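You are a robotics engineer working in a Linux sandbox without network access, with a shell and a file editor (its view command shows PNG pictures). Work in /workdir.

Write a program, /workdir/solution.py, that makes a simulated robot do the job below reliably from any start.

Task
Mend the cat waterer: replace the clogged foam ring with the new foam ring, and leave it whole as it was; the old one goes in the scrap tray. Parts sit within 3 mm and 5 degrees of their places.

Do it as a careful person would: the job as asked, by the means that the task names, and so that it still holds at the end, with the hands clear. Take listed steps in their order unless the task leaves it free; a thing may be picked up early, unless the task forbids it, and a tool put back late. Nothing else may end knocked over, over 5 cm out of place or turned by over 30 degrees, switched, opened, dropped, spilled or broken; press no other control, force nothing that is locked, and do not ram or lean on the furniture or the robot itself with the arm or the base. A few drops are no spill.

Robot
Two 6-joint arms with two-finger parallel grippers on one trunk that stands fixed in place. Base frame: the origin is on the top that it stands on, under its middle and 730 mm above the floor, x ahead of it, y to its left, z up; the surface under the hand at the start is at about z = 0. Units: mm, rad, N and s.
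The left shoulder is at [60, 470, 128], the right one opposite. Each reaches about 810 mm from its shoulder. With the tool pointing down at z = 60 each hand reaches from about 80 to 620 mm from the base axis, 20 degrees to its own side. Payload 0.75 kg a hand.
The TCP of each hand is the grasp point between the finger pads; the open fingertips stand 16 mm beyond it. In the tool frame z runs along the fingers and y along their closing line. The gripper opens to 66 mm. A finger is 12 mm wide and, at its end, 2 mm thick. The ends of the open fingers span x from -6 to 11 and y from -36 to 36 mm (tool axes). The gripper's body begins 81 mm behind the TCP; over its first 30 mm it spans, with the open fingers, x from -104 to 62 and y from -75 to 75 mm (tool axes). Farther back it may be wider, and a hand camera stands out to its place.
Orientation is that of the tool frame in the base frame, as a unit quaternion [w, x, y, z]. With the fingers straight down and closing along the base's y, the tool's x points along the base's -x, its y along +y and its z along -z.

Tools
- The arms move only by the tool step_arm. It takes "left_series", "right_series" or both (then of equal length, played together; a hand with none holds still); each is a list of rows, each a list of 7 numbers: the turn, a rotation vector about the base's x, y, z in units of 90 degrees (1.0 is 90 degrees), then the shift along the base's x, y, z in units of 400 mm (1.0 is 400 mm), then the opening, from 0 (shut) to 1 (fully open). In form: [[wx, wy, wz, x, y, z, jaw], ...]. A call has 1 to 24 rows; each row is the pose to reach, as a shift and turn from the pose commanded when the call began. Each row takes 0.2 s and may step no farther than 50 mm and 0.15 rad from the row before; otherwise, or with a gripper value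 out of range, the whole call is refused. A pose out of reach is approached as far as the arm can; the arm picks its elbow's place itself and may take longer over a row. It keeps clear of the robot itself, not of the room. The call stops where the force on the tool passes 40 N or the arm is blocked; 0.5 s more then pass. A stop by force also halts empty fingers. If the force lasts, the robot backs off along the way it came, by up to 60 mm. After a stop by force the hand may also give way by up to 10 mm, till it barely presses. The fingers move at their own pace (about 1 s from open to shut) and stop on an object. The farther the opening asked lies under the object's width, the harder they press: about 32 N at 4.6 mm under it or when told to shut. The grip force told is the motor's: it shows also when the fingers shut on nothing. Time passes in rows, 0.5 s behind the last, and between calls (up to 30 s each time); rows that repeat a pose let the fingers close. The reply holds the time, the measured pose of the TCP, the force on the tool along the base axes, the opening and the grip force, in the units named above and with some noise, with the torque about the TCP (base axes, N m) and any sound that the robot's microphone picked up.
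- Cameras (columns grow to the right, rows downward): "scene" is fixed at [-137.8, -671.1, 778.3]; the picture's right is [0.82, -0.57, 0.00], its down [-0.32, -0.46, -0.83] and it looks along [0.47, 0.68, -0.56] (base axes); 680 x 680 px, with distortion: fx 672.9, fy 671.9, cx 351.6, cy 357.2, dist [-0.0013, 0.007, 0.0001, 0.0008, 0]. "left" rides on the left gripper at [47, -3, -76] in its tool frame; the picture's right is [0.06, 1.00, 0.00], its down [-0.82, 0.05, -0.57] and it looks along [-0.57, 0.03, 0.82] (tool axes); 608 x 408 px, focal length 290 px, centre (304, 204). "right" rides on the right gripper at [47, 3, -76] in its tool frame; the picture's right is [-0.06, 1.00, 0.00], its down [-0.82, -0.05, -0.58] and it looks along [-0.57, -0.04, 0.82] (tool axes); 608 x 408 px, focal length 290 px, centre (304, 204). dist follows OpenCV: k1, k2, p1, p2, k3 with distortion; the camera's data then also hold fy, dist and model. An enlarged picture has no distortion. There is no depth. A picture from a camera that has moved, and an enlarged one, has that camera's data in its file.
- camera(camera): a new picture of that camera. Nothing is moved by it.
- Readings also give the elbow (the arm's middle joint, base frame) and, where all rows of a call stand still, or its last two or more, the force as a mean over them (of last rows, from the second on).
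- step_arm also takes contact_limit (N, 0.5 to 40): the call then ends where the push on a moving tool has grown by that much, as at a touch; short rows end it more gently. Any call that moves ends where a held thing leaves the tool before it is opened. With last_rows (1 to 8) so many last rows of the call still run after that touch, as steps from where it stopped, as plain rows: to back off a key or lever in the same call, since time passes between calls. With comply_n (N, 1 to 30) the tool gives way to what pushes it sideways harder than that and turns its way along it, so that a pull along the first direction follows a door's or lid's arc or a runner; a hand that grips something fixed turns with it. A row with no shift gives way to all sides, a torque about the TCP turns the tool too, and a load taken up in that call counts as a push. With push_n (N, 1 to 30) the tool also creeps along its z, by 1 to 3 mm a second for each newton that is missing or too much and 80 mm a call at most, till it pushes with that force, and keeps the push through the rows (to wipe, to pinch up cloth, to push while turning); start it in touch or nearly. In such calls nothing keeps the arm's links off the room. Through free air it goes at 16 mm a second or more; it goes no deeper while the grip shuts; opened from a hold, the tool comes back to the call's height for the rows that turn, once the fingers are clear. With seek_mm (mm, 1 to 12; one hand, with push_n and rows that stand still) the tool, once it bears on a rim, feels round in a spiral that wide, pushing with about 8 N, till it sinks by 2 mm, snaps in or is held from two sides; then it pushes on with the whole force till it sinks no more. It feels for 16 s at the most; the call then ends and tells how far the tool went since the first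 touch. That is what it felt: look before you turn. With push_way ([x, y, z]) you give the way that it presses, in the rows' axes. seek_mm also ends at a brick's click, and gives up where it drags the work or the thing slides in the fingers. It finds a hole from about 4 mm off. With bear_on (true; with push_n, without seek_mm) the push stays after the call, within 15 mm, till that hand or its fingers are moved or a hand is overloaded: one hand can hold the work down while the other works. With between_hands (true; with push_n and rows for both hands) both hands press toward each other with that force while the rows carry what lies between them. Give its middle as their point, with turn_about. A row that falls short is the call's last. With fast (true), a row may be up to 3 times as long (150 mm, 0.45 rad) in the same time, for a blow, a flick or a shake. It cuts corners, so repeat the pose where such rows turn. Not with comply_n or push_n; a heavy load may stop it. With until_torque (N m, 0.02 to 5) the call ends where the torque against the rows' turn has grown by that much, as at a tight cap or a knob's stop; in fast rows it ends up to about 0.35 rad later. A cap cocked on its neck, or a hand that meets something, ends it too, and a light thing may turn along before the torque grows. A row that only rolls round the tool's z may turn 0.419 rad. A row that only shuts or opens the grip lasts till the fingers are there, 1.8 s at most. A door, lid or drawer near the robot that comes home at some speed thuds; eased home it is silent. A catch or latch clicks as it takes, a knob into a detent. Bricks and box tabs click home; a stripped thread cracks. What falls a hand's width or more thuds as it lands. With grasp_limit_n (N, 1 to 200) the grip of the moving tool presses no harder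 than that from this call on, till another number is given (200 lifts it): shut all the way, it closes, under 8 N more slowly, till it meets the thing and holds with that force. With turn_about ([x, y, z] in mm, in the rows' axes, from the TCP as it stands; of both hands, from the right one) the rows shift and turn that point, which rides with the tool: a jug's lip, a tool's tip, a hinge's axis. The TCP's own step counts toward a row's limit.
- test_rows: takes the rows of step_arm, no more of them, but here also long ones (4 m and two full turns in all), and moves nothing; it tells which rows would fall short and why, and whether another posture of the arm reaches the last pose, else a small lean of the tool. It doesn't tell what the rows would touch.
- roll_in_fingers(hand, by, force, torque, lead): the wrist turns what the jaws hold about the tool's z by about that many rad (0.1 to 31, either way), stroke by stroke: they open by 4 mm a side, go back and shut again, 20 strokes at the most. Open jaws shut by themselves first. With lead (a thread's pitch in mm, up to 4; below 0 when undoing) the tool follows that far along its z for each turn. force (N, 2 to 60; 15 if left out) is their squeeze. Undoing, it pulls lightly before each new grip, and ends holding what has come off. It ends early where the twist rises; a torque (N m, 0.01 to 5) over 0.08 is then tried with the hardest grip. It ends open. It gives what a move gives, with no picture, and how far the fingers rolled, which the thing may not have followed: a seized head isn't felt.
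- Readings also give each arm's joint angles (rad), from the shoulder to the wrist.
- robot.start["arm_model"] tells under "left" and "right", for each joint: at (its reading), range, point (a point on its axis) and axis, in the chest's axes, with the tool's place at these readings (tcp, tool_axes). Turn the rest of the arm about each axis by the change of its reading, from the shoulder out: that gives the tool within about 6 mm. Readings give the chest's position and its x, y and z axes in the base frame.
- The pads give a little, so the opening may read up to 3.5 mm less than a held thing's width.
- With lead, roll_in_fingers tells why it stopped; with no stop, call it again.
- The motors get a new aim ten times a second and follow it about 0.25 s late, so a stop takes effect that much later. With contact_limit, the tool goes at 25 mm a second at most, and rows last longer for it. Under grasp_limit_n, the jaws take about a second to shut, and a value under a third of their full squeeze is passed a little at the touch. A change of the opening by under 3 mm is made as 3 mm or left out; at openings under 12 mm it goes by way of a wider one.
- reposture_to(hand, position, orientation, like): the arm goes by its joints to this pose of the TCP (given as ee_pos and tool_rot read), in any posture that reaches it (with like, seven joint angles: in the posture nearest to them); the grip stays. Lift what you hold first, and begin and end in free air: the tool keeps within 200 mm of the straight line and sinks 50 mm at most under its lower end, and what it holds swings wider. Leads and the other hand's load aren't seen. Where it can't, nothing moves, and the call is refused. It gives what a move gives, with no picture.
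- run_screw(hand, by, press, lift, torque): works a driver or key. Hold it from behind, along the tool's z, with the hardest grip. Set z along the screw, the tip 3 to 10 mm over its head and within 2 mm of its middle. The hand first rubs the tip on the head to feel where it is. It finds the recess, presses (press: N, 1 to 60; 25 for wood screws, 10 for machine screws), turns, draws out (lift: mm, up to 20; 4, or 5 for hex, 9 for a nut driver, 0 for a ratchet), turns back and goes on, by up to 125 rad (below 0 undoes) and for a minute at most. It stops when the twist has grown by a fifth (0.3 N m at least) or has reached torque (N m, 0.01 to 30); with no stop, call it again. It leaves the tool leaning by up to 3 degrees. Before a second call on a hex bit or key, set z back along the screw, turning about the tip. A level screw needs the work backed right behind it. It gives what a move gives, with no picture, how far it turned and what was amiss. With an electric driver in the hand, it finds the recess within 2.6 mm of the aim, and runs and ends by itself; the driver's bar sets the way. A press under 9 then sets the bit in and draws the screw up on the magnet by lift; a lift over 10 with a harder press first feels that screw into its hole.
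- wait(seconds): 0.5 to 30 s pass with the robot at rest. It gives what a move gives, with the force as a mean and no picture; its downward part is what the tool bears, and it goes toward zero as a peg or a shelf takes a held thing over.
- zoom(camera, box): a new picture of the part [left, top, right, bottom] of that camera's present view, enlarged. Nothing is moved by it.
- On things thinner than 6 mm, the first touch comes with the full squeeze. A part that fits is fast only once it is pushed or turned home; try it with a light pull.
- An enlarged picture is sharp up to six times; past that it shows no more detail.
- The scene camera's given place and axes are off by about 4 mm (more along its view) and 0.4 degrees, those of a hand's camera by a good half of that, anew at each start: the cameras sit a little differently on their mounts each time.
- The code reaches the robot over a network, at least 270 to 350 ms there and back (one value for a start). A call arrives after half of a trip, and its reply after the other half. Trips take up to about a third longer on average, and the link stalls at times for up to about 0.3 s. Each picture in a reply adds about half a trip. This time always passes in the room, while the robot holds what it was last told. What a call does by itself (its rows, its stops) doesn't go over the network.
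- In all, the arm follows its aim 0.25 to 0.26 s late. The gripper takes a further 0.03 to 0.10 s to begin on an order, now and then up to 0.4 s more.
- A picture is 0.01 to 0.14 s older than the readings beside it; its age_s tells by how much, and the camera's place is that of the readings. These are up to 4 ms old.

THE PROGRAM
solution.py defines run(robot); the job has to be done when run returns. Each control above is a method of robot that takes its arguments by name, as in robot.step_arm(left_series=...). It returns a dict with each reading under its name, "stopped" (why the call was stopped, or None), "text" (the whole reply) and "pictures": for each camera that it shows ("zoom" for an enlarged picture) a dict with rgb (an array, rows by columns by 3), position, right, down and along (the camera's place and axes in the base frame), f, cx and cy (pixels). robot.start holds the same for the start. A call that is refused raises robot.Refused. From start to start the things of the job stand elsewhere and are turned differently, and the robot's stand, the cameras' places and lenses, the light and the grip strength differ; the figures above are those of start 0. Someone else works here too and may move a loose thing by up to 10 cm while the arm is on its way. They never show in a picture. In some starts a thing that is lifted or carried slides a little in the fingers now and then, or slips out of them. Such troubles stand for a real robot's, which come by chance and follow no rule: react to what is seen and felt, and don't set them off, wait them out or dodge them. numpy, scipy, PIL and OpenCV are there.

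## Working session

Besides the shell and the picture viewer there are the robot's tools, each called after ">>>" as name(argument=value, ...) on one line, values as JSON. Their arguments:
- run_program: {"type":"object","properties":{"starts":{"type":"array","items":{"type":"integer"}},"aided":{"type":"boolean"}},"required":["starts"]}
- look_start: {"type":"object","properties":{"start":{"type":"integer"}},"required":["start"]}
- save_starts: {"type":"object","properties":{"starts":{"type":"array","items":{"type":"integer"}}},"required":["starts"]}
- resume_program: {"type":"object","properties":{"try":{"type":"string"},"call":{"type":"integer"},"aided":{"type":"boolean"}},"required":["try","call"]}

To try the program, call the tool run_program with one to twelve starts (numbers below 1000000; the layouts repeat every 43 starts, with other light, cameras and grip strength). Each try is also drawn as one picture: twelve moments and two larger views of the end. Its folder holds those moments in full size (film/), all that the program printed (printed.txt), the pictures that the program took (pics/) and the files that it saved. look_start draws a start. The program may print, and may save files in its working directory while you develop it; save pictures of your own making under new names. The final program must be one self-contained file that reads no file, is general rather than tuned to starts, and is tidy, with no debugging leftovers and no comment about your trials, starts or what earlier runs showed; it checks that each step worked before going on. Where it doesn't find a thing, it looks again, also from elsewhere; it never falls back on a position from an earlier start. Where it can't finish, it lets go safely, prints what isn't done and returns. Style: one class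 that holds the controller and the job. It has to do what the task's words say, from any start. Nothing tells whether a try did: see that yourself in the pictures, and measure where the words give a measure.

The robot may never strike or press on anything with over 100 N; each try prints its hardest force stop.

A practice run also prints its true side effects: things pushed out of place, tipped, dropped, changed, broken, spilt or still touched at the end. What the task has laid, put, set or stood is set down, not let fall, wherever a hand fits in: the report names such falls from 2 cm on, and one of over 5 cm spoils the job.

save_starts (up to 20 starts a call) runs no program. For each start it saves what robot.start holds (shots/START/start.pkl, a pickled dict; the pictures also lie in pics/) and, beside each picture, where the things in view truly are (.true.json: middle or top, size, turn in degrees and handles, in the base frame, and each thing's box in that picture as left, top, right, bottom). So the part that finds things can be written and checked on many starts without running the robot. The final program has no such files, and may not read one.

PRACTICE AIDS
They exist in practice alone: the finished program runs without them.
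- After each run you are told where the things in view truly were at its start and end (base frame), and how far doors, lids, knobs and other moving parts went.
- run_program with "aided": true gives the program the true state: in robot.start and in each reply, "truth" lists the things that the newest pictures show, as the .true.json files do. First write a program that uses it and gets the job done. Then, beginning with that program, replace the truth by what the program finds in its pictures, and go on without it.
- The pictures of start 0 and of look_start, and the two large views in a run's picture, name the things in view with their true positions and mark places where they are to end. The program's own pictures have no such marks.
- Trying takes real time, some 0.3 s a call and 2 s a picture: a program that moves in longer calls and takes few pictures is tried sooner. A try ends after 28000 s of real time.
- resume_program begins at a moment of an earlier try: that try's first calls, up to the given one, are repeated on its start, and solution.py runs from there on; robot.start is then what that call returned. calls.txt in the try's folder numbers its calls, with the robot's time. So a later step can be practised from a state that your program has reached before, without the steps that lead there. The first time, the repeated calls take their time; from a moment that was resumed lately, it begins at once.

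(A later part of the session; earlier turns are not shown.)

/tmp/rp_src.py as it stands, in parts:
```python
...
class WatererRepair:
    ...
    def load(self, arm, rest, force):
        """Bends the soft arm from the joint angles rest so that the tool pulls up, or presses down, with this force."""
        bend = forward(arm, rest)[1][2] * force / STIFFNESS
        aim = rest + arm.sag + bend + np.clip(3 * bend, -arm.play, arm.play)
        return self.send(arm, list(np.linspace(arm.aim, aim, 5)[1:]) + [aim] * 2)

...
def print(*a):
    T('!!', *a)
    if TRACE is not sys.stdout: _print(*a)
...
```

```bash
cd /workdir && sed -n 1,340p src/e_job.py
```

```text
# ---------------------------------------------------------------- the controller and the job

BOARD = 9.0                                             # height of the project board's top
REACH = 525.0                                           # how far from its shoulder a hand works with the fingers down
UPRIGHT = 14 * DEG                                      # a part that leans more has fallen over
GOOD = 0.40                                             # a fit counts if the picture bears out this share of it
LEVEL = [9, 9, 3, 0.7 * DEG, 0.7 * DEG, 8 * DEG]        # how far off the pose of a standing thing may be
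ROUGHLY = [9, 9, 12, 2.8 * DEG, 2.8 * DEG, 8 * DEG]     # the same, seen from an arm that isn't calibrated
TIPPED = [9, 9, 12, 5 * DEG, 5 * DEG, 8 * DEG]          # that of a thing that rests on an edge
FALLEN = [9, 9, 9, 12 * DEG, 12 * DEG, 12 * DEG]        # that of a thing that has fallen over
IN_HAND = [6, 2, 5, 1.5 * DEG, 4 * DEG, 8 * DEG]        # and that of a thing between the fingers
FLOOR_X, FLOOR_Y = np.arange(0, 560, 5.0), np.arange(-200, 700, 5.0)


class WatererRepair:
    """Controls both arms and mends the waterer. A try at one step that has to be begun anew raises
    InterruptedError; what ends the job raises RuntimeError."""

    def __init__(self, robot):
        self.robot, self.sounds = robot, ""
        self.left, self.right = self.arms = [make_arm(name, robot.start) for name in ("left", "right")]
        self.read(robot.start)
        for arm in self.arms:
            arm.aim, arm.rest = arm.q, arm.pose
        self.parts = make_parts()
        self.basin, self.old_ring, self.new_ring, self.riser, self.tray, self.carbon, self.lid, self.flower = self.parts
        self.stack = [part for part in self.parts if part is not self.new_ring]
        self.push_fits = [self.riser, self.flower]
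        self.scrap = self.clutter = self.bearing = None
        self.retrying = False

    # ------------------------------------------------------------ moving

    def read(self, reply):
        self.sounds += "".join(told for told in reply.get("text", "").splitlines() if told.startswith("heard"))
        for arm in self.arms if "left_ee_pos" in reply else ():
            arm.q = solve(arm, told_pose(reply, arm.name), np.array(reply[arm.name + "_joint angles"])[JOINTS])
            arm.pose = forward(arm, arm.q + arm.skew)[0]
            arm.gap, arm.squeeze = reply[arm.name + "_finger_gap"], reply[arm.name + "_grip_force"]

    def send(self, arm, aims, **options):
        """Plays joint aims as rows of step_arm. Tells why the arm was stopped, if it was."""
        queue = [arm.aim]
        for aim in aims:
            step = between(forward(arm, queue[-1])[0], forward(arm, aim)[0])
            queue += list(np.linspace(queue[-1], aim, int(max(norm(step[:3]) / 45, norm(step[3:]) / 0.13)) + 2)[1:])
        for first in range(0, len(queue) - 1, 24):
            chunk = np.array(queue[first:first + 25])
            poses = [forward(arm, aim)[0] for aim in chunk]
            steps = [between(poses[0], pose) for pose in poses[1:]]
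            rows = [np.r_[step[3:] / (np.pi / 2), step[:3] / 400, arm.jaw].tolist() for step in steps]
            reply = self.robot.step_arm(**{arm.name + "_series": rows}, **options)
            self.read(reply)
            stopped, arm.aim = reply["stopped"], chunk[-1]
            if "out of reach" in reply["text"]:
                arm.aim = arm.q + arm.sag
                raise InterruptedError(f"The {arm.name} hand fell short of its aim")
            if stopped:
                arm.aim = arm.q
                if "row's line" in stopped:
                    way = steps[-1][:3] - steps[len(steps) // 2 - 1][:3]
                    ahead = [(pose - forward(arm, arm.q)[0])[:3, 3] @ way for pose in poses]
                    arm.aim = np.array([np.interp(0, np.maximum.accumulate(ahead), joint) for joint in chunk.T])
                break
        if arm.holds and (arm.gap < arm.gripped - 7 or "left the tool" in (stopped or "")):
            self.note_slip(arm)
        return stopped

    def note_slip(self, arm):
        """Takes it that what the hand held lies below it, in the waterer or on the bench."""
        part, arm.holds = arm.holds, None
        part.pose = arm.pose @ arm.held
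        part.pose = resting(part, part.pose, np.r_[placed(part.pose, np.array([0, 0, part.grip]))[:2], BOARD])
        if norm(between(part.pose, self.basin.pose)[:2]) < 20:
            part.pose = self.basin.pose
            self.stack += [part] * (part not in self.stack)
        raise InterruptedError(f"The {part.name} slipped from the fingers")

    def move(self, arm, *goals, step=30, **options):
        """Leads the tool straight through these poses, step mm a row. Tells why it was stopped, if it was."""
        poses = [arm.pose]
        for goal in goals:
            start, way = poses[-1], between(poses[-1], goal)
            count = int(np.ceil(max(norm(way[:3]) / step, norm(way[3:]) / 0.09) - 1e-6))
            poses += [moved(start, way[:3] * i / count, way[3:] * i / count) for i in range(1, count + 1)]
        before, (aims, ways) = arm.q, plan(arm, poses[1:] or poses)
        stopped = self.send(arm, aims, **options)
        if not stopped:
            learn(arm, before, ways)
        return stopped

    def travel(self, arm, goal, level=BOARD + 180, step=30):
        """Takes the tool to a pose: up to a safe level, across and down. A wide turn goes by the wrist's middle."""
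        way, route = between(arm.pose, goal), []
        if norm(way[:2]) > 20 or norm(way[3:]) > 30 * DEG:
            route = [at_height(pose, max(level, pose[2, 3])) for pose in (arm.pose, goal)]
        if norm(way[3:]) > 100 * DEG:
            middle = (route[0] + route[1])[:3, 3] / 2
            route.insert(1, hand_pose(middle, outward(arm, middle)))
        if self.move(arm, *route, goal, step=step):
            raise InterruptedError(f"The {arm.name} hand met something on its way")

    def settle(self, arm, goal, within=1.0):
        for _ in range(4):
            miss = between(arm.pose, goal)
            if norm(miss[:2]) < within and abs(miss[2]) < 3 * within and norm(miss[3:]) < within * DEG:
                return
            self.move(arm, goal, step=8)

    def lower(self, arm, goal, beyond, limit=6, slack=2.0):
        """Lowers the tool to a pose, or a little beyond, till it touches. Gives the height left above the pose."""
        for _ in range(4):
            before = arm.pose[2, 3]
            stopped = self.move(arm, moved(goal, (0, 0, -beyond)), step=3.5, contact_limit=limit)
            if arm.pose[2, 3] < goal[2, 3] + slack or stopped and arm.pose[2, 3] > before - 1:
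                break
        return arm.pose[2, 3] - goal[2, 3]

    def load(self, arm, rest, force):
        """Bends the soft arm from the joint angles rest so that the tool pulls up, or presses down, with this force."""
        bend = forward(arm, rest)[1][2] * force / STIFFNESS
        aim = rest + arm.sag + bend + np.clip(3 * bend, -arm.play, arm.play)
        return self.send(arm, list(np.linspace(arm.aim, aim, 5)[1:]) + [aim] * 2)

    def set_jaw(self, arm, gap):
        arm.jaw = min(1.0, gap / 66)
        self.send(arm, [arm.aim] * 2)

    # ------------------------------------------------------------ seeing

    def picture(self, camera):
        reply = self.robot.camera(camera=camera)
        self.read(reply)
        return make_view(reply["pictures"][camera])

    def look(self, arm, masked=True):
        """A view from a hand's camera, in true base axes and with the fingers masked."""
        view = self.picture(arm.name)
        arm.q = solve(arm, view.pose @ inv(arm.camera), arm.q)      # the arm settles a little after its last reading
        arm.pose = forward(arm, arm.q + arm.skew)[0]
        view.pose = arm.pose @ frame(arm.mount) @ arm.camera
        for side in (-1, 1) if masked else ():
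            hull = cv2.convexHull(project(view, placed(arm.pose, finger(side, arm.gap, 75))).round().astype(np.int32))
            cv2.fillConvexPoly(view.free, hull, 0)
            cv2.polylines(view.free, [hull], True, 0, 8)
        return view

    def align_camera(self, arm):
        """Works out from the fingertips in its picture where the camera sits on its mount."""
        view = self.look(arm, masked=False)
        seen, quality = locate(view, fingertips(arm.gap), arm.pose, 8, [4, 4, 9, 1e-4, 1e-4, 1e-4])
        if quality > GOOD:
            arm.mount = arm.mount + between(seen, arm.pose)[:3] @ arm.pose[:3, :3]
        return quality > GOOD

    def beside(self, *parts):
        """The other parts that may hide some of these."""
        return [(other.solids, other.pose) for other in self.parts if other not in parts and other.pose is not None
                and norm(other.pose[:2, 3] - parts[0].pose[:2, 3]) < 60]

    def note_waterer(self, pose):
        for part in self.stack:
            part.pose = pose

    def sight(self, view, part, reach):
        """Finds a part in a view, within reach of where it was, and notes its pose. Tells whether it was there."""
        if part not in self.stack:
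            spread = LEVEL if tilt(part.pose) < UPRIGHT else FALLEN
            pose, quality = locate_loose(view, part, part.pose, reach, spread, self.beside(part))
            if quality > GOOD:
                part.pose = pose
            return quality > GOOD
        whole, quality = locate(view, joined(self.stack), frame(self.basin.pose[:3, 3]), reach, LEVEL)
        if quality < GOOD:
            return False
        self.note_waterer(whole)
        core = [member for member in self.stack if member in (self.basin, self.riser)]
        spread = [2, 2, 0.3, 0.1 * DEG, 0.1 * DEG, 0.1 * DEG] if self.lid in self.stack else LEVEL
        self.basin.pose = refine(view, joined(core), whole, spread, self.beside(*core), (4, 3, 2, 1.5))[0]
        if part is not self.basin:
            pose, quality = locate_loose(view, part, frame(whole[:3, 3]), 3, LEVEL, self.beside(part))
            part.pose = pose if quality > GOOD else whole
        return quality > GOOD

    def sight_fallen(self, view, part):
        """Finds a part that has fallen on the bench, or on or into the waterer. Tells whether it was there."""
        if part is self.basin or part in self.stack[:-1]:
            return False
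        place, centre = placed(part.pose, np.array([0, 0, part.grip])), self.basin.pose[:3, 3]
        places = [(np.r_[place[:2], BOARD - 3], 135)]
        if norm((place - centre)[:2]) < 160:
            floors = (70,) if self.tray in self.stack and part is not self.tray else (6, 35, 65)
            places += [(centre + [0, 0, floor], 80) for floor in floors]
        others = [(other.solids, other.pose) for other in self.stack if other is not part]
        pose, quality = locate_fallen(view, part, places, others)
        if quality > GOOD + 0.1:
            part.pose, self.stack = pose, [other for other in self.stack if other is not part]
        return quality > GOOD + 0.1

    def clearance(self, pose, gap, but=None):
        """How near the hand at this pose comes to the scrap tray and to all parts but one."""
        things = [(part.solids, part.pose) for part in self.parts if part is not but and part.pose is not None]
        points, least = placed(pose, hand_points(gap)), np.inf
        for solids, place in things + [([(0, 75, 0, 5)], self.scrap)] * (self.scrap is not None):
            x, y, z = placed(inv(place), points).T
            for r0, r1, z0, z1 in solids:
                least = min(least, np.max([r0 - np.hypot(x, y), np.hypot(x, y) - r1, z - z1, z0 - 20 - z], 0).min())
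        return least

    def roomiest(self, poses, part):
        """Of these poses of the hand at a part, the first that has room enough, or else the one with the most."""
        return max(poses, key=lambda pose: min(12, round(self.clearance(pose, part.opening, part))))

    def above(self, part, rise, back=0.0, aside=0.0, arm=None):
        """A pose of the tool over the grip on a part, from which its camera sees the part."""
        pos = placed(part.pose, np.array([0, 0, part.grip])) + [-back, aside, rise]
        if part in self.stack:
            pos[2] = max(pos[2], part.pose[2, 3] + self.stack[-1].top + 25)
        while part not in self.stack and self.clearance(hand_pose(pos), 66, part) < 10:
            pos[2] += 10
        return hand_pose(self.within_reach(arm or self.left, pos))

    @staticmethod
    def within_reach(arm, pos):
        away = pos[:2] - arm.points[0, :2]
        most = REACH + 25 - max(0, pos[2] - 190) * 0.75
        return np.r_[arm.points[0, :2] + away * np.clip(norm(away), 190, most) / norm(away), pos[2]]

    def find(self, arm, part):
        """Looks for a part where it was, then from other places and at any slant, then all over the bench."""
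        for lost in False, True:
            if lost and part in self.stack:
                self.note_waterer(self.discover(joined(self.stack), 0, 0.3))
            elif lost:
                part.pose = self.discover(part, part.foot, GOOD)
            for rise, back, aside in (90, 40, 0), (170, 70, 0), (170, 110, 110), (170, 110, -110), (190, 170, 0):
                self.travel(arm, self.above(part, rise, back, aside, arm))
                view = self.look(arm)
                if self.sight(view, part, 15) or self.sight(view, part, 135):
                    return
                if rise > 90 and self.sight_fallen(view, part):
                    return
        raise RuntimeError(f"the {part.name} was not found")

    def discover_scrap_tray(self, views=()):
        for view in itertools.chain(views, self.overviews()):
            pose = locate_scrap_tray(view)
            if pose is not None:
                return pose
        raise RuntimeError("the scrap tray was not found")

    def find_scrap_tray(self):
        """Looks down on the scrap tray where it was, then from other places, then all over the bench."""
        for back, aside in (60, 0), (170, 0), (130, 120), (130, -120):
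            self.travel(self.left, hand_pose(self.within_reach(self.left, self.scrap[:3, 3] + [-back, aside, 250])))
            pose = locate_scrap_tray(self.look(self.left))
            if pose is not None:
                break
        self.scrap = self.discover_scrap_tray() if pose is None else pose

    def calibrate(self, arm, stations, doubt):
        """Looks at the waterer from these poses relative to it, and works out the offsets of the arm's joints.
        Gives the views, in the corrected axes."""
        views, sights, place, aligned = [], [], np.r_[self.basin.pose[:2, 3], BOARD], False
        for station in stations:
            self.travel(arm, moved(station, self.basin.pose[:3, 3]))
            aligned = aligned or self.align_camera(arm)
            view = self.look(arm)
            views.append((view, arm.q))
            guess = frame(self.basin.pose[:3, 3])
            pose, quality = locate(view, joined(self.stack), guess, 45 if sights else 135, ROUGHLY)
            if quality > GOOD and aligned:
                if not sights and norm(pose[:2, 3] - place[:2]) > 45:       # it has been moved
                    place, doubt = np.r_[pose[:2, 3], BOARD], 30
                sights.append((arm.q, inv(arm.pose) @ pose))
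                arm.skew, found = fit_skew(arm, sights, place, [doubt, doubt, 0.5])
                arm.pose = forward(arm, arm.q + arm.skew)[0]
                if arm is self.left:
                    self.note_waterer(frame(found))
        if len(sights) < 2:
            raise InterruptedError(f"The {arm.name} hand's camera did not see the waterer well")
        for view, q in views:
            view.pose = forward(arm, q + arm.skew)[0] @ frame(arm.mount) @ arm.camera
        return [view for view, _ in views]

    def overviews(self):
        """Views of the whole bench: from the scene camera, with the arms out of its way, then from the left hand."""
        for arm in self.arms:
            if norm(between(arm.pose, arm.rest)[:3]) > 40:
                self.travel(arm, arm.rest)
        yield self.picture("scene")
        for x, y in (250, 250), (220, 100), (250, 450), (110, 200), (380, 330):
            self.travel(self.left, hand_pose((x, y, 330)))
            yield self.look(self.left)

    def discover(self, shape, foot, least):
        """Searches the whole bench for a standing thing."""
        for view in self.overviews():
            spread = LEVEL if view.f > 400 else ROUGHLY
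            pose, quality = locate(view, shape, frame((280, 130, BOARD - foot)), 400, spread)
            if quality > least:
                return pose
        raise RuntimeError(f"the {shape.name} was not found")

    def survey(self):
        """Finds the things, calibrates both arms on the waterer and maps where the bench is bare."""
        self.note_waterer(frame(self.discover(joined(self.stack), 0, 0.25)[:3, 3]))
        self.new_ring.pose = self.discover(self.new_ring, self.new_ring.foot, GOOD)
        views = self.calibrate(self.left, [hand_pose((-80, 20, 250)), hand_pose((-40, 210, 320)),
                                           hand_pose((-290, 50, 340)), hand_pose((-30, 0, 180))], 8)
        self.scrap = self.discover_scrap_tray(views[1:])
        self.clutter = map_clutter(views, self.basin.pose)
        self.travel(self.left, self.above(self.basin, 300, 80, 150))
        self.calibrate(self.right, [hand_pose((-70, -190, 230), 70 * DEG, 10 * DEG),
                                    hand_pose((-60, -130, 170), 65 * DEG, 30 * DEG)], 1)
        self.stand_by()

    def stand_by(self):
        goal = hand_pose(self.basin.pose[:3, 3] + [-50, -330, 230], 85 * DEG, 30 * DEG)
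        self.right.jaw = 1.0
        if norm(between(self.right.pose, goal)[:3]) > 40:
            self.travel(self.right, goal)

    # ------------------------------------------------------------ handling

    def free_spot(self, part, arms):
        """A bare place for a part that these arms reach, leaving room for the bigger parts still to come off."""
        spots = grid(FLOOR_X, FLOOR_Y)
        taken = [(other.pose[:2, 3], other.room) for other in self.parts
                 if other is self.basin or other not in self.stack + [part] and other.pose is not None]
        taken += [(self.scrap[:2, 3], 70), (np.zeros(2), 70)] + [(arm.points[0, :2], 110) for arm in self.arms]
        ranges = np.array([norm(spots - arm.points[0, :2], axis=1) for arm in arms])
        usable = (ranges.max(0) < REACH) & (ranges.min(0) > 200)
        later = [other for other in self.stack[2:] if other.room > part.room]
        for each in sorted(later, key=lambda other: -other.room) + [part]:
            room = np.min([norm(spots - place, axis=1) - size for place, size in taken], axis=0) - each.room
            disc = cv2.getStructuringElement(cv2.MORPH_ELLIPSE, (2 * int(each.room / 5) + 3,) * 2).astype(np.float32)
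            rough = cv2.filter2D(self.clutter, -1, disc).ravel()
            cost = 2 * rough + 5 * np.maximum(0, 18 - room) + 0.2 * norm(spots - taken[0][0], axis=1)
            spot = spots[np.where(usable & (room > 0), cost, 1e6 - room + 1e6 * ~usable).argmin()]
```

```bash
cd /workdir && sed -n 341,700p src/e_job.py; cat ed.py tr.sh st.sh o3.py dr.py
```

```text
            taken.append((spot, each.room))
        return frame((*spot, BOARD - part.foot))

    def grip_on(self, arm, part):
        """The tool's pose on a part: along its axis if it stands, across it if it has fallen over."""
        if tilt(part.pose) < UPRIGHT:
            yaws = part.twist + np.radians([0] if part in self.stack else [0, -45, 45, -90, 90, -135])
            yaws = [yaw for yaw in yaws if abs(yaw + heading(part.pose)) < 115 * DEG]
            grips = [part.pose @ hand_pose((0, 0, part.grip), yaw) for yaw in yaws]
        else:
            heights = [min(part.grip, part.top - 8)] + [90, 72, 56] * (part is self.riser)
            points = placed(part.pose, np.outer(heights, [0, 0, 1]))
            points[:, 2] = np.maximum(points[:, 2], lowest(part, part.pose) + 19)
            ahead = outward(arm, points[0])
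            if tilt(part.pose) < 125 * DEG:
                off = (np.arctan2(part.pose[1, 2], part.pose[0, 2]) - ahead + np.pi) % (2 * np.pi) - np.pi
                grips = [hand_pose(point, ahead + np.clip(off, -165 * DEG, 165 * DEG)) for point in points]
            else:
                grips = [hand_pose(points[0], ahead + yaw * DEG, -35 * DEG) for yaw in (0, 45, -45, 90, -90, 135, -135)]
        return self.roomiest([grip @ frame((-PAD, 0, 0)) for grip in grips], part)

    def hold_down(self):
        """Bears down on the waterer with the right hand's shut fingers: on the steel top, else on the basin's rim."""
        arm, centre = self.right, self.basin.pose[:3, 3]
        radius, height, back = (48, 73.5, 0) if self.lid in self.stack else (80, 69.5, 14)
        yaw = outward(arm, centre) + 25 * DEG       # a straight wrist would lock
        goal = frame(centre, (0, 0, yaw)) @ hand_pose((-radius, 0, height), 0, 66 * DEG)
        goal = goal @ frame((-PAD - 4.6 - 0.19 * back, 0, back - 16))
        arm.jaw = 0.0
        self.move(arm, moved(goal, (-60 * np.cos(yaw), -60 * np.sin(yaw), 70)), moved(goal, (0, 0, 30)))
        self.settle(arm, moved(goal, (0, 0, 14)), 2)
        if abs(self.lower(arm, goal, 10, slack=5)) > 7:
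            raise InterruptedError("The right hand did not come to rest on the waterer")
        self.bearing = arm.q
        self.load(arm, self.bearing, -20)

    def let_up(self):
        if self.bearing is not None:
            rest, self.bearing = self.bearing, None
            self.load(self.right, rest, 0)
            self.move(self.right, moved(self.right.pose, (0, 0, 20)), step=5)
            self.stand_by()

    def pull_loose(self, part):
        """Pulls harder and harder till the hand rises, and checks that the part has come along."""
        arm, rest, start = self.left, self.left.q, self.left.pose[2, 3]
        for force in range(6, 43, 6):
            if self.load(arm, rest, force) or arm.pose[2, 3] > start + 14:
                break
        if arm.pose[2, 3] < start + 14 or not self.gauge(arm):
            self.load(arm, arm.q, 0)
            self.release(arm)
            raise InterruptedError(f"The {part.name} did not come loose")

    def clear_level(self, arm):
        """The height of the tool at which what it holds passes over everything."""
        hangs = arm.pose[2, 3] - lowest(arm.holds, arm.pose @ arm.held)
        return BOARD + (136 if self.riser in self.stack else 100) + hangs

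    def grasp(self, arm, part):
        """Grips a part that has just been found, and lifts it clear."""
        fast = part in self.stack and part in self.push_fits
        if fast:
            self.hold_down()
        for _ in range(3):
            before, grip = part.pose, self.grip_on(arm, part)
            hover = at_height(grip, self.above(part, 45)[2, 3])
            self.travel(arm, hover, max(arm.pose[2, 3], hover[2, 3]))
            if not self.sight(self.look(arm), part, 15):
                raise InterruptedError(f"The {part.name} is no longer where it was")
            if norm(between(before, part.pose)[:3]) < 5:
                break
        goal, arm.jaw = self.grip_on(arm, part), part.opening / 66
        self.settle(arm, at_height(goal, hover[2, 3] - 8), 1.5)
        if self.lower(arm, goal, 0, limit=8) > 3:
            raise InterruptedError(f"The fingers met something on their way round the {part.name}")
        self.settle(arm, goal, 1.3)
        self.set_jaw(arm, part.pinch)
        for tighter in 0.8, 1.6:
            if arm.squeeze < 0.4:
                self.set_jaw(arm, part.opening)
                self.set_jaw(arm, max(0, part.pinch - tighter))
        if not -6 < part.width - arm.gap < (6 if tilt(part.pose) < UPRIGHT else 0.6 * part.width):
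            raise InterruptedError(f"The grip on the {part.name} failed")
        arm.holds, arm.held, arm.gripped = part, inv(arm.pose) @ part.pose, arm.gap
        if fast:
            self.pull_loose(part)
        if part in self.stack:
            self.stack.remove(part)
            part.heading = heading(part.pose)
        self.move(arm, at_height(goal, max(self.clear_level(arm), goal[2, 3] + 25)), step=10)
        if arm.squeeze < 0.4:
            self.check_hold(arm)
        self.let_up()

    def stand_up(self, arm, part):
        """Takes a part that has fallen over and sets it down as nearly upright as the wrist can turn it."""
        self.grasp(arm, part)
        lean = np.arctan2(-arm.pose[2, 0], -arm.pose[2, 2])
        lean = min(55 * DEG, lean + tilt(part.pose))
        place = np.r_[self.free_spot(part, [self.left, arm])[:2, 3], BOARD]
        yaws = outward(arm, place) + np.radians([30, -30, 60, -60, 90, -90])
        hands = [resting(part, hand_pose(place, yaw, lean) @ arm.held, place) @ inv(arm.held) for yaw in yaws]
        self.set_down(arm, self.roomiest(hands, part) @ arm.held)

    def take(self, arm, part):
        """Finds a part, stands it up if need be, grips it and lifts it clear."""
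        arm.jaw = 1.0
        self.find(arm, part)
        for _ in range(4):
            if tilt(part.pose) < UPRIGHT:
                return self.grasp(arm, part)
            print(f"The {part.name} has fallen over.")
            self.stand_up(arm, part)
        raise InterruptedError(f"The {part.name} does not stand")

    def gauge(self, arm):
        """Measures how the part sits between the fingers."""
        shape = squashed(arm.holds, arm.gap, arm.held[1, :3]) if arm.holds.pinch else arm.holds
        pose, quality = locate_loose(self.look(arm), shape, arm.pose @ arm.held, 8, IN_HAND)
        if quality > GOOD:
            arm.held = inv(arm.pose) @ pose
        return quality > GOOD

    def check_hold(self, arm):
        """Gauges the part in the hand. Fingers that hardly close on a ring don't feel its loss, so that is seen."""
        if not self.gauge(arm) and arm.squeeze < 0.4:
            self.note_slip(arm)

    def release(self, arm):
        """Opens the fingers and draws them straight up, clear of the part."""
        part, arm.holds = arm.holds, None
        part.pose = arm.pose @ arm.held
        self.set_jaw(arm, part.opening)
        self.move(arm, at_height(arm.pose, self.above(part, 55)[2, 3]), step=10)
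        arm.jaw = 1.0

    def set_down(self, arm, spot):
        """Lowers the part in the hand to this pose till it touches, lets go, and looks where it has come to rest."""
        part = arm.holds
        self.travel(arm, moved(spot @ inv(arm.held), (0, 0, 30)), self.clear_level(arm), step=25)
        self.check_hold(arm)
        goal = spot @ inv(arm.held)
        self.move(arm, moved(goal, (0, 0, 9)), step=5)
        if self.lower(arm, goal, 18, slack=4) > 12:
            self.clutter[np.abs(FLOOR_X - goal[0, 3]).argmin(), np.abs(FLOOR_Y - goal[1, 3]).argmin()] += 500
            raise InterruptedError(f"Something lies under the {part.name}")
        self.release(arm)
        if tilt(part.pose) > UPRIGHT:
            middle = placed(part.pose, np.array([0, 0, part.foot]))
            part.pose = frame((*middle[:2], lowest(part, part.pose) - part.foot))
        if tilt(spot) > DEG or not self.sight(self.look(arm), part, 15):
            self.find(arm, part)

    def stand_at(self, arm, spot):
        """Stands the part in the hand on a spot, turned as it is or as leaves the hand room."""
        turns = heading(arm.pose @ arm.held) + np.radians([0, 30, -30, 60, -60])
        hands = [spot @ frame(turn=(0, 0, turn)) @ inv(arm.held) for turn in turns]
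        self.set_down(arm, self.roomiest(hands, arm.holds) @ arm.held)

    def put_aside(self, arm):
        spot = self.free_spot(arm.holds, [self.left, arm])
        if tilt(arm.pose @ arm.held) < 2 * UPRIGHT:
            return self.stand_at(arm, spot)
        self.set_down(arm, resting(arm.holds, arm.pose @ arm.held, np.r_[spot[:2, 3], BOARD]))

    def push_home(self, most):
        """Presses down harder and harder, till a snap is heard or the fingers slide."""
        arm, rest, start = self.left, self.left.q, self.left.pose[2, 3]
        for force in range(6, most + 1, 6):
            if "snap" in self.sounds or arm.pose[2, 3] < start - 8 or self.load(arm, rest, -force):
                break
        if arm.q is not rest:
            self.load(arm, arm.q, 0)

    def press(self, part):
        """Presses a part onto its seat with the fingertips on its top."""
        arm = self.left
        top = frame((0, 0, part.top))
        off = between(self.basin.pose @ top, part.pose @ top)[:3] * [1, 1, 0]
        goal = moved(self.basin.pose @ top @ hand_pose((PAD, 0, 16)), off)
        arm.jaw = 0.0 if part in self.push_fits else (part.width - 10) / 66
        self.travel(arm, moved(goal, (0, 0, 35)))
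        self.settle(arm, moved(goal, (0, 0, 25)), 1.5)
        self.lower(arm, goal, 4)
        if part in self.push_fits:
            self.push_home(42)
        self.move(arm, moved(goal, (0, 0, 40)), step=10)
        arm.jaw = 1.0

    def sits(self, part):
        """Looks whether a part of the waterer is in its place."""
        self.find(self.left, part)
        middle = frame((0, 0, (part.foot + part.top) / 2))
        off = inv(self.basin.pose @ middle) @ part.pose @ middle
        return norm(off[:2, 3]) < 2.6 and off[2, 3] < 2.6 and tilt(off) < 3 * DEG

    def insert(self, seat):
        """Lowers the part in the hand onto its seat. Tells whether it got there without catching."""
        arm, part = self.left, self.left.holds
        entry = (122 if self.riser in self.stack else 51) + 7 - part.foot
        self.travel(arm, moved(seat @ inv(arm.held), (0, 0, entry + 8)), self.clear_level(arm), step=25)
        self.check_hold(arm)
        goal = seat @ inv(arm.held)
        self.settle(arm, moved(goal, (0, 0, entry)), 0.7)
        self.sounds = ""
        if part in self.push_fits or part.pinch:
            return self.lower(arm, goal, 6, slack=4) < 8
        if self.lower(arm, moved(goal, (0, 0, 2)), 0) > 3:
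            return False
        self.settle(arm, moved(goal, (0, 0, 0.5)), 0.6)     # pressed onto its seat, a loose disc would shift
        return True

    def put_in(self, part):
        """Puts the part in the hand in its place in the waterer, and checks that it sits there."""
        seat = self.basin.pose @ frame(turn=(0, 0, part.heading - heading(self.basin.pose)))
        if part in (self.carbon, self.lid):
            seat = moved(seat, between(seat, self.stack[-1].pose)[:3] * [0.3, 0.3, 0])
        if not any(self.insert(moved(seat, (x, y, 0))) for x, y in ((0, 0), (0, 0), (-1, 0.7), (0, -1.2), (1, 0.7))):
            raise InterruptedError(f"The {part.name} catches above its place")
        if part in self.push_fits:
            self.push_home(24)
        self.stack.append(part)
        self.release(self.left)
        for pressed in False, True:
            if self.sits(part) and (part not in self.push_fits or "snap" in self.sounds):
                return
            if not pressed:
                self.press(part)
        raise InterruptedError(f"The {part.name} is not in its place")

    # ------------------------------------------------------------ the job

    def take_off(self, part):
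        if self.left.holds is None:
            self.take(self.left, part)
        self.put_aside(self.left)

    def is_scrapped(self):
        return self.old_ring not in self.stack and norm(between(self.old_ring.pose, self.scrap)[:2]) < 30

    def scrap_old_ring(self):
        if self.left.holds:
            self.put_aside(self.left)
        self.find_scrap_tray()
        self.take(self.left, self.old_ring)
        self.stand_at(self.left, at_height(self.scrap, BOARD + 4 - self.old_ring.foot))
        self.find_scrap_tray()
        if not self.is_scrapped():
            raise InterruptedError("The clogged foam ring is not in the scrap tray")

    def put_on(self, part):
        if part in self.stack:
            self.take(self.left, part)
        for arm in self.arms:
            if arm.holds:
                self.put_aside(arm)
        if norm(part.pose[:2, 3] - self.left.points[0, :2]) > REACH + 15:
            self.take(self.right, part)
            self.put_aside(self.right)
        self.stand_by()
        if part is self.new_ring or self.retrying:
            self.find(self.left, self.stack[-1])
        self.take(self.left, part)
        self.put_in(part)

    def withdraw(self):
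        """Opens the empty hands and raises both, so that a step can begin anew."""
        for arm in self.arms:
            if arm is self.right and self.bearing is not None:
                self.let_up()
            elif arm.holds:
                self.move(arm, at_height(arm.pose, max(arm.pose[2, 3], self.clear_level(arm))), step=10)
            else:
                self.set_jaw(arm, arm.gap + 20)
                self.move(arm, at_height(arm.pose, max(arm.pose[2, 3], BOARD + 180)), step=10)
                arm.jaw = 1.0

    def attempt(self, step, *parts):
        for count in range(6):
            self.retrying = count > 0
            try:
                if self.retrying:
                    self.withdraw()
                return step(*parts)
            except (InterruptedError, self.robot.Refused) as trouble:
                print(f"{trouble}.")
        raise RuntimeError("a step failed again and again")

    def go_to_rest(self):
        for arm in self.arms:
            if arm.holds:
                self.put_aside(arm)
            self.travel(arm, arm.rest)

    def give_up(self):
        """Lets go of what the hands hold, on a free spot or else right below them, and raises them."""
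        for arm in self.arms:
            with contextlib.suppress(RuntimeError, InterruptedError, self.robot.Refused):
                self.withdraw()
                if arm.holds:
                    self.put_aside(arm)
            with contextlib.suppress(InterruptedError, self.robot.Refused):
                if arm.holds:
                    self.lower(arm, at_height(arm.pose, BOARD), 0)
                    self.release(arm)
        with contextlib.suppress(RuntimeError):
            self.attempt(self.go_to_rest)

    def mend(self):
        above_ring = self.stack[2:]
        steps = [("find the things", self.survey)]
        steps += [(f"take off the {part.name}", self.take_off, part) for part in reversed(above_ring)]
        steps += [("put the clogged foam ring in the scrap tray", self.scrap_old_ring)]
        steps += [(f"put on the {part.name}", self.put_on, part) for part in [self.new_ring] + above_ring]
        steps += [("take the hands clear", self.go_to_rest)]
        try:
            while steps:
                self.attempt(*steps[0][1:])
                steps.pop(0)
            print("The waterer is mended.")
        except RuntimeError as reason:
            print(f"Stopped, since {reason}. Not done:", "; ".join(step[0] for step in steps) + ".")
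            self.give_up()


def run(robot):
    WatererRepair(robot).mend()
import re
def sub(path, old, new):
    s=open(path).read(); assert s.count(old)==1,(path,old[:60],s.count(old)); open(path,'w').write(s.replace(old,new))
def method(name,new,path='src/e_job.py'):
    s=open(path).read()
    m=re.search(r'    def %s\(.*?\n(?=\n    (def |@|# ---)|\n\ndef )'%name,s,re.S); assert m,name
    open(path,'w').write(s[:m.start()]+new.strip('\n')+'\n'+s[m.end():])
def func(name,new,path):
    s=open(path).read()
    m=re.search(r'^def %s\(.*?\n(?=\n\n|\Z)'%name,s,re.S|re.M); assert m,name
    open(path,'w').write(s[:m.start()]+new.strip('\n')+'\n'+s[m.end():])
A,B,C,D,E=['src/'+n+'.py' for n in ('a_base','b_parts','c_vision','d_arm','e_job')]
#!/bin/bash
# tr.sh run from to : compact trace
awk -v a=${2:-0} -v b=${3:-99999} '{n=($1+0>0)?$1+0:n} n>=a && n<=b' /workdir/runs/$1*/trace.txt | grep -v '^  File\|^    [a-z~^]' | sed 's/take_off\///; s/true yaw/ty/; s/scrap_old_ring\///; s/put_on\///; s/  see locate/ see/; s/  see refine/ ref/; s/\/move / /; s/; the commanded.*//; s/ (\(left\|right\) hand)//; s/  */ /g; s/\[ /[/g' | cut -c1-170
#!/bin/bash
# summary of the runs with this prefix
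for d in /workdir/runs/$1*; do echo "== $(basename $d) $(grep -c . $d/calls.txt) calls"; grep -B1 '^!!' $d/trace.txt | grep -v '^--' | grep -v -B1 '^!! calls' | sed 's/take_off\///; s/put_on\///; s/; the commanded.*//; s/  */ /g' | cut -c1-150; done
import sys,pickle
from rp import overlay,mont,np
g={}; exec(open('lib.py').read(),g); ims=[]
for a in sys.argv[1:]:
    if '_' in a: g['SEEN']=pickle.load(open(f'/tmp/{a}.pkl','rb')); continue
    n,_,w=a.partition(':'); n=int(n); w=int(w) if w else -1
    L=[e for e in g['SEEN'] if e[0]==n and e[2].name!='fingertips']
    v,sh,T=L[w][1:4]
    P=g['project'](v,g['placed'](T,np.vstack([sh.edges,sh.pattern])[:,:3])); lo,hi=P.min(0),P.max(0); c=(lo+hi)/2; r=min(204,max(hi-lo)/2*1.5+15)
    c=np.clip(c,r,np.array(v.rgb.shape[1::-1])-r)
    ims.append(overlay(g,n,190/r,[c[0]-r,c[1]-r,c[0]+r,c[1]+r],which=[w]))
mont(ims,'m.png',min(4,len(ims)),1.0)
"""dump the fits of a run (with its own solution.py) to /tmp/RUN.pkl for offline vision work"""
import sys,io,contextlib,pickle,re
def load(run):
    src=open(f'/workdir/runs/{run}/solution.py').read(); g={'OFFLINE':True,'SEEN':[]}; buf=io.StringIO()
    src=src.replace('def run(robot): dev(robot,','def run(robot): dev(None,').replace('def run(robot): dev(robot)','def run(robot): dev(None)')
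    with contextlib.redirect_stdout(buf):
        exec(compile(src,'s','exec'),g); Tape=g['Tape']
        class T2(Tape):
            def __init__(s,robot,replay=None,upto=0): Tape.__init__(s,None,run,10**6)
        g['Tape']=T2
        class R: start=pickle.load(open(f'/workdir/runs/{run}/log.pkl','rb'))[0][2]
        try: g['run'](R)
        except SystemExit: pass
    return g
if __name__=='__main__':
    for run in sys.argv[1:]:
        g=load(run); out=[]
        for n,v,sh,T,q,a,k in g['SEEN']: v.maps={}; out.append((n,v,sh,T,q,a,k))
        pickle.dump(out,open(f'/tmp/{run}.pkl','wb'))
```

```bash
cd /workdir && ls runs | tail -5; grep -n "DROP\|fallen" runs/027_start0/trace.txt | cut -c1-210 | head -30; echo; grep -n "DROP\|fallen" runs/027_start7/trace.txt | cut -c1-210 | head -30; grep -n "def note_slip" -A12 src_026/e_job.py; grep -n "cost = " src_026/e_job.py; cat runs/027_start7/solution.py | tail -3; nproc
```

```text
026_start7
026_start8
026_start9
027_start0
027_start7
46:!! DROP flower spout (-130, -60, 40, 60, 25)
64:!! The flower spout has fallen over.
81:!! The flower spout has fallen over.
98:!! The flower spout has fallen over.
212:!! DROP riser tube (-130, -90, 50, 60, 25)
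230:179   see locate_fallen riser tube [209.1 255.2  12.2] [25.5 44.5  3.3] q 0.79 err [ 43.7 154.4  22.9] true yaw -133.0 tilt 102
231:!! The riser tube has fallen over.
253:!! The riser tube has fallen over.
271:!! The riser tube has fallen over.
292:!! The riser tube has fallen over.
307:!! The riser tube has fallen over.

47:!! DROP flower spout (3, 3, 150, 0, 0)
61:52   see locate_fallen flower spout [403.5 147.  106.3] [ -9.3 -56.4  11.4] q 0.46 err [-273.6   -0.1   70.2] true yaw -117.0 tilt 122
65:54   see locate_fallen flower spout [374.4 110.4  55. ] [-51.2 -21.8  -0.7] q 0.55 err [-229.    52.5   -1.8] true yaw -117.0 tilt 122
66:!! The flower spout has fallen over.
77:!! The flower spout has fallen over.
94:!! The flower spout has fallen over.
111:!! The flower spout has fallen over.
125:!! The flower spout has fallen over.
67:    def note_slip(self, arm):
68-        """Takes it that what the hand held lies below it, in the waterer or on the bench."""
69-        part, arm.holds = arm.holds, None
70-        part.pose = at_height(arm.pose @ arm.held, BOARD - part.foot)
71-        if norm(between(part.pose, self.basin.pose)[:2]) < 20:
72-            part.pose = self.basin.pose
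73-            self.stack += [part] * (part not in self.stack)
74-        raise InterruptedError(f"The {part.name} slipped from the fingers")
75-
76-    def move(self, arm, *goals, step=30, **options):
77-        """Leads the tool straight through these poses, step mm a row. Tells why it was stopped, if it was."""
78-        poses = [arm.pose]
79-        for goal in goals:
299:            cost = rough + 5 * np.maximum(0, 18 - room) + 0.2 * norm(spots - taken[0][0], axis=1)
 0: {('flower spout',1):(-130,-60,40,60,25), ('riser tube',1):(-130,-90,50,60,25), ('clogged foam ring',1):(-140,-60,45,65,25), ('new foam ring',1):(0,0,45,65,25)},
 1: {('flower spout',1):(3,3,150,0,0), ('riser tube',1):(4,2,100,0,0), ('clogged foam ring',1):(8,5,80,0,0), ('filter tray',1):(3,3,0,0,0)}}
def run(robot): dev(robot, body=mishaps(PLANS[int(robot.start['left_ee_pos'][0]!=257.0)]))
2
```

```bash
cd /workdir && python3 - <<'E'
import pickle
for r in ('027_start0','027_start7'):
    L=pickle.load(open(f'runs/{r}/log.pkl','rb'))
    last=None
    for i,(n,k,o) in enumerate(L):
        for t in o.get('truth') or []:
            if ('flower' in t['name'] or 'riser' in t['name']) and t.get('tilt'):
                s=(t['name'],[round(x) for x in t['centre']],t.get('tilt'),t.get('size'))
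                if s!=last: print(r,i,s)
                last=s
print(L[0][2]['arm_model']['left']['range'])
print([ (t['name'],t.get('centre'),t.get('size')) for t in L[0][2]['truth']])
E
cat rp.py | head -40
```

```text
027_start0 34 ('flower spout', [363, 146, 152], 3, [53.0, 53.0, 28.0])
027_start0 36 ('flower spout', [360, 150, 164], 1, [53.0, 53.0, 28.0])
027_start0 40 ('flower spout', [234, 90, 168], 60, [53.0, 53.0, 28.0])
027_start0 41 ('flower spout', [240, 89, 56], 60, [53.0, 53.0, 28.0])
027_start0 95 ('flower spout', [258, 79, 161], 1, [53.0, 53.0, 28.0])
027_start0 96 ('flower spout', [419, 630, 138], 3, [53.0, 53.0, 28.0])
027_start0 97 ('flower spout', [416, 633, 53], 3, [53.0, 53.0, 28.0])
027_start0 98 ('flower spout', [417, 633, 52], 3, [53.0, 53.0, 28.0])
027_start0 99 ('flower spout', [412, 624, 34], 1, [53.0, 53.0, 28.0])
027_start0 160 ('riser tube', [360, 149, 91], 1, [52.0, 49.0, 83.0])
027_start0 161 ('riser tube', [361, 149, 97], 1, [52.0, 49.0, 83.0])
027_start0 162 ('riser tube', [365, 146, 107], 1, [52.0, 49.0, 83.0])
027_start0 164 ('riser tube', [360, 150, 152], 3, [52.0, 49.0, 83.0])
027_start0 165 ('riser tube', [360, 150, 153], 3, [52.0, 49.0, 83.0])
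027_start0 168 ('riser tube', [257, 46, 168], 60, [52.0, 49.0, 83.0])
027_start0 169 ('riser tube', [251, 44, 99], 60, [52.0, 49.0, 83.0])
027_start0 170 ('riser tube', [228, 65, 25], 102, [52.0, 49.0, 83.0])
027_start7 35 ('flower spout', [364, 146, 157], 3, [53.0, 53.0, 28.0])
027_start7 37 ('flower spout', [362, 150, 161], 1, [53.0, 53.0, 28.0])
027_start7 42 ('flower spout', [365, 153, 169], 1, [53.0, 53.0, 28.0])
027_start7 43 ('flower spout', [557, 167, 28], 122, [53.0, 53.0, 28.0])
[[-3.05433, 3.05433], [-1.81514, 1.22173], [0.0, 0.0], [0.03491, 3.10669], [-3.05433, 3.05433], [-1.8326, 2.19911], [-3.05433, 3.05433]]
[('new foam ring', [245.0, -12.0, 25.0], [56.0, 56.0, 32.0]), ('filter tray', [360.0, 150.0, 77.0], [153.0, 153.0, 36.0]), ('carbon filter', [360.0, 150.0, 77.0], [136.0, 136.0, 28.0]), ('steel top', [360.0, 150.0, 91.0], [172.0, 172.0, 36.0]), ('riser tube', [360.0, 150.0, 90.0], [52.0, 49.0, 83.0]), ('flower spout', [360.0, 150.0, 131.0], [53.0, 53.0, 28.0]), ('scrap', None, [114.0, 94.0]), ('red shorts', [304.0, -429.0, 34.0], None), ('scrap tray', [310.0, 420.0, 22.0], [120.0, 100.0, 25.0]), ('waterer basin', [360.0, 150.0, 44.0], [170.0, 170.0, 70.0]), ('grey project board', [360.0, 150.0, 5.0], [800.0, 370.0, 9.0]), ('address label', [240.0, 660.0, 77.0], [76.0, 114.0, 0.0]), ('label feeder', [266.0, 660.0, 40.0], [120.0, 118.0, 75.0]), ('toy fish', [97.0, 615.0, 13.0], [74.0, 34.0, 22.0])]
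"""offline replay: from rp import *; replay('014_start17'); then pictures by show(n)"""
import sys,io,os,contextlib
os.system('cd /workdir; cat src/a_base.py src/b_parts.py src/c_vision.py src/d_arm.py src/e_job.py src/z_dev.py > /tmp/rp_src.py')
from mont import mont
import numpy as np,cv2
def replay(run,upto=10**6,quiet=True,body=None):
    g={'OFFLINE':True,'SEEN':[]}; buf=io.StringIO()
    with contextlib.redirect_stdout(buf if quiet else sys.stdout):
        exec(compile(open('/tmp/rp_src.py').read(),'/tmp/rp_src.py','exec'),g)
        try: g['dev'](None,run,upto,body)
        except SystemExit: pass
    g['OUT']=buf.getvalue(); return g
def overlay(g,n,k=1,crop=None,which=None):
    im=None; L=[e for e in g['SEEN'] if e[0]==n and e[2].name!='fingertips']
    for i,(m,v,sh,T,q,a,kw) in enumerate(L if which is None else [L[w] for w in which]):
        if im is None: im=cv2.resize((v.rgb[...,::-1]*(0.7+0.3*v.free[...,None])+60*(1-v.free[...,None])*np.array([1,0,0])).clip(0,255).astype(np.uint8),None,fx=k,fy=k,interpolation=cv2.INTER_CUBIC)
        oth=next((x for x in a if isinstance(x,list) and x and isinstance(x[0],tuple) and isinstance(x[0][0],list)),())
        for p in g['project'](v,g['placed'](T,g['outline'](v,sh,T,np.vstack([sh.edges,sh.pattern]),oth)[0])):
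            if abs(p).max()<3000: cv2.circle(im,tuple(int(x) for x in ((p+.5)*k-.5)*16),13,[(0,0,255),(0,200,0),(255,0,255),(0,200,255)][i%4],-1,cv2.LINE_AA,4)
    if crop: im=im[int(crop[1]*k):int(crop[3]*k),int(crop[0]*k):int(crop[2]*k)].copy()
    cv2.putText(im,str(n),(3,14),0,.5,(0,255,255),1); return im
```

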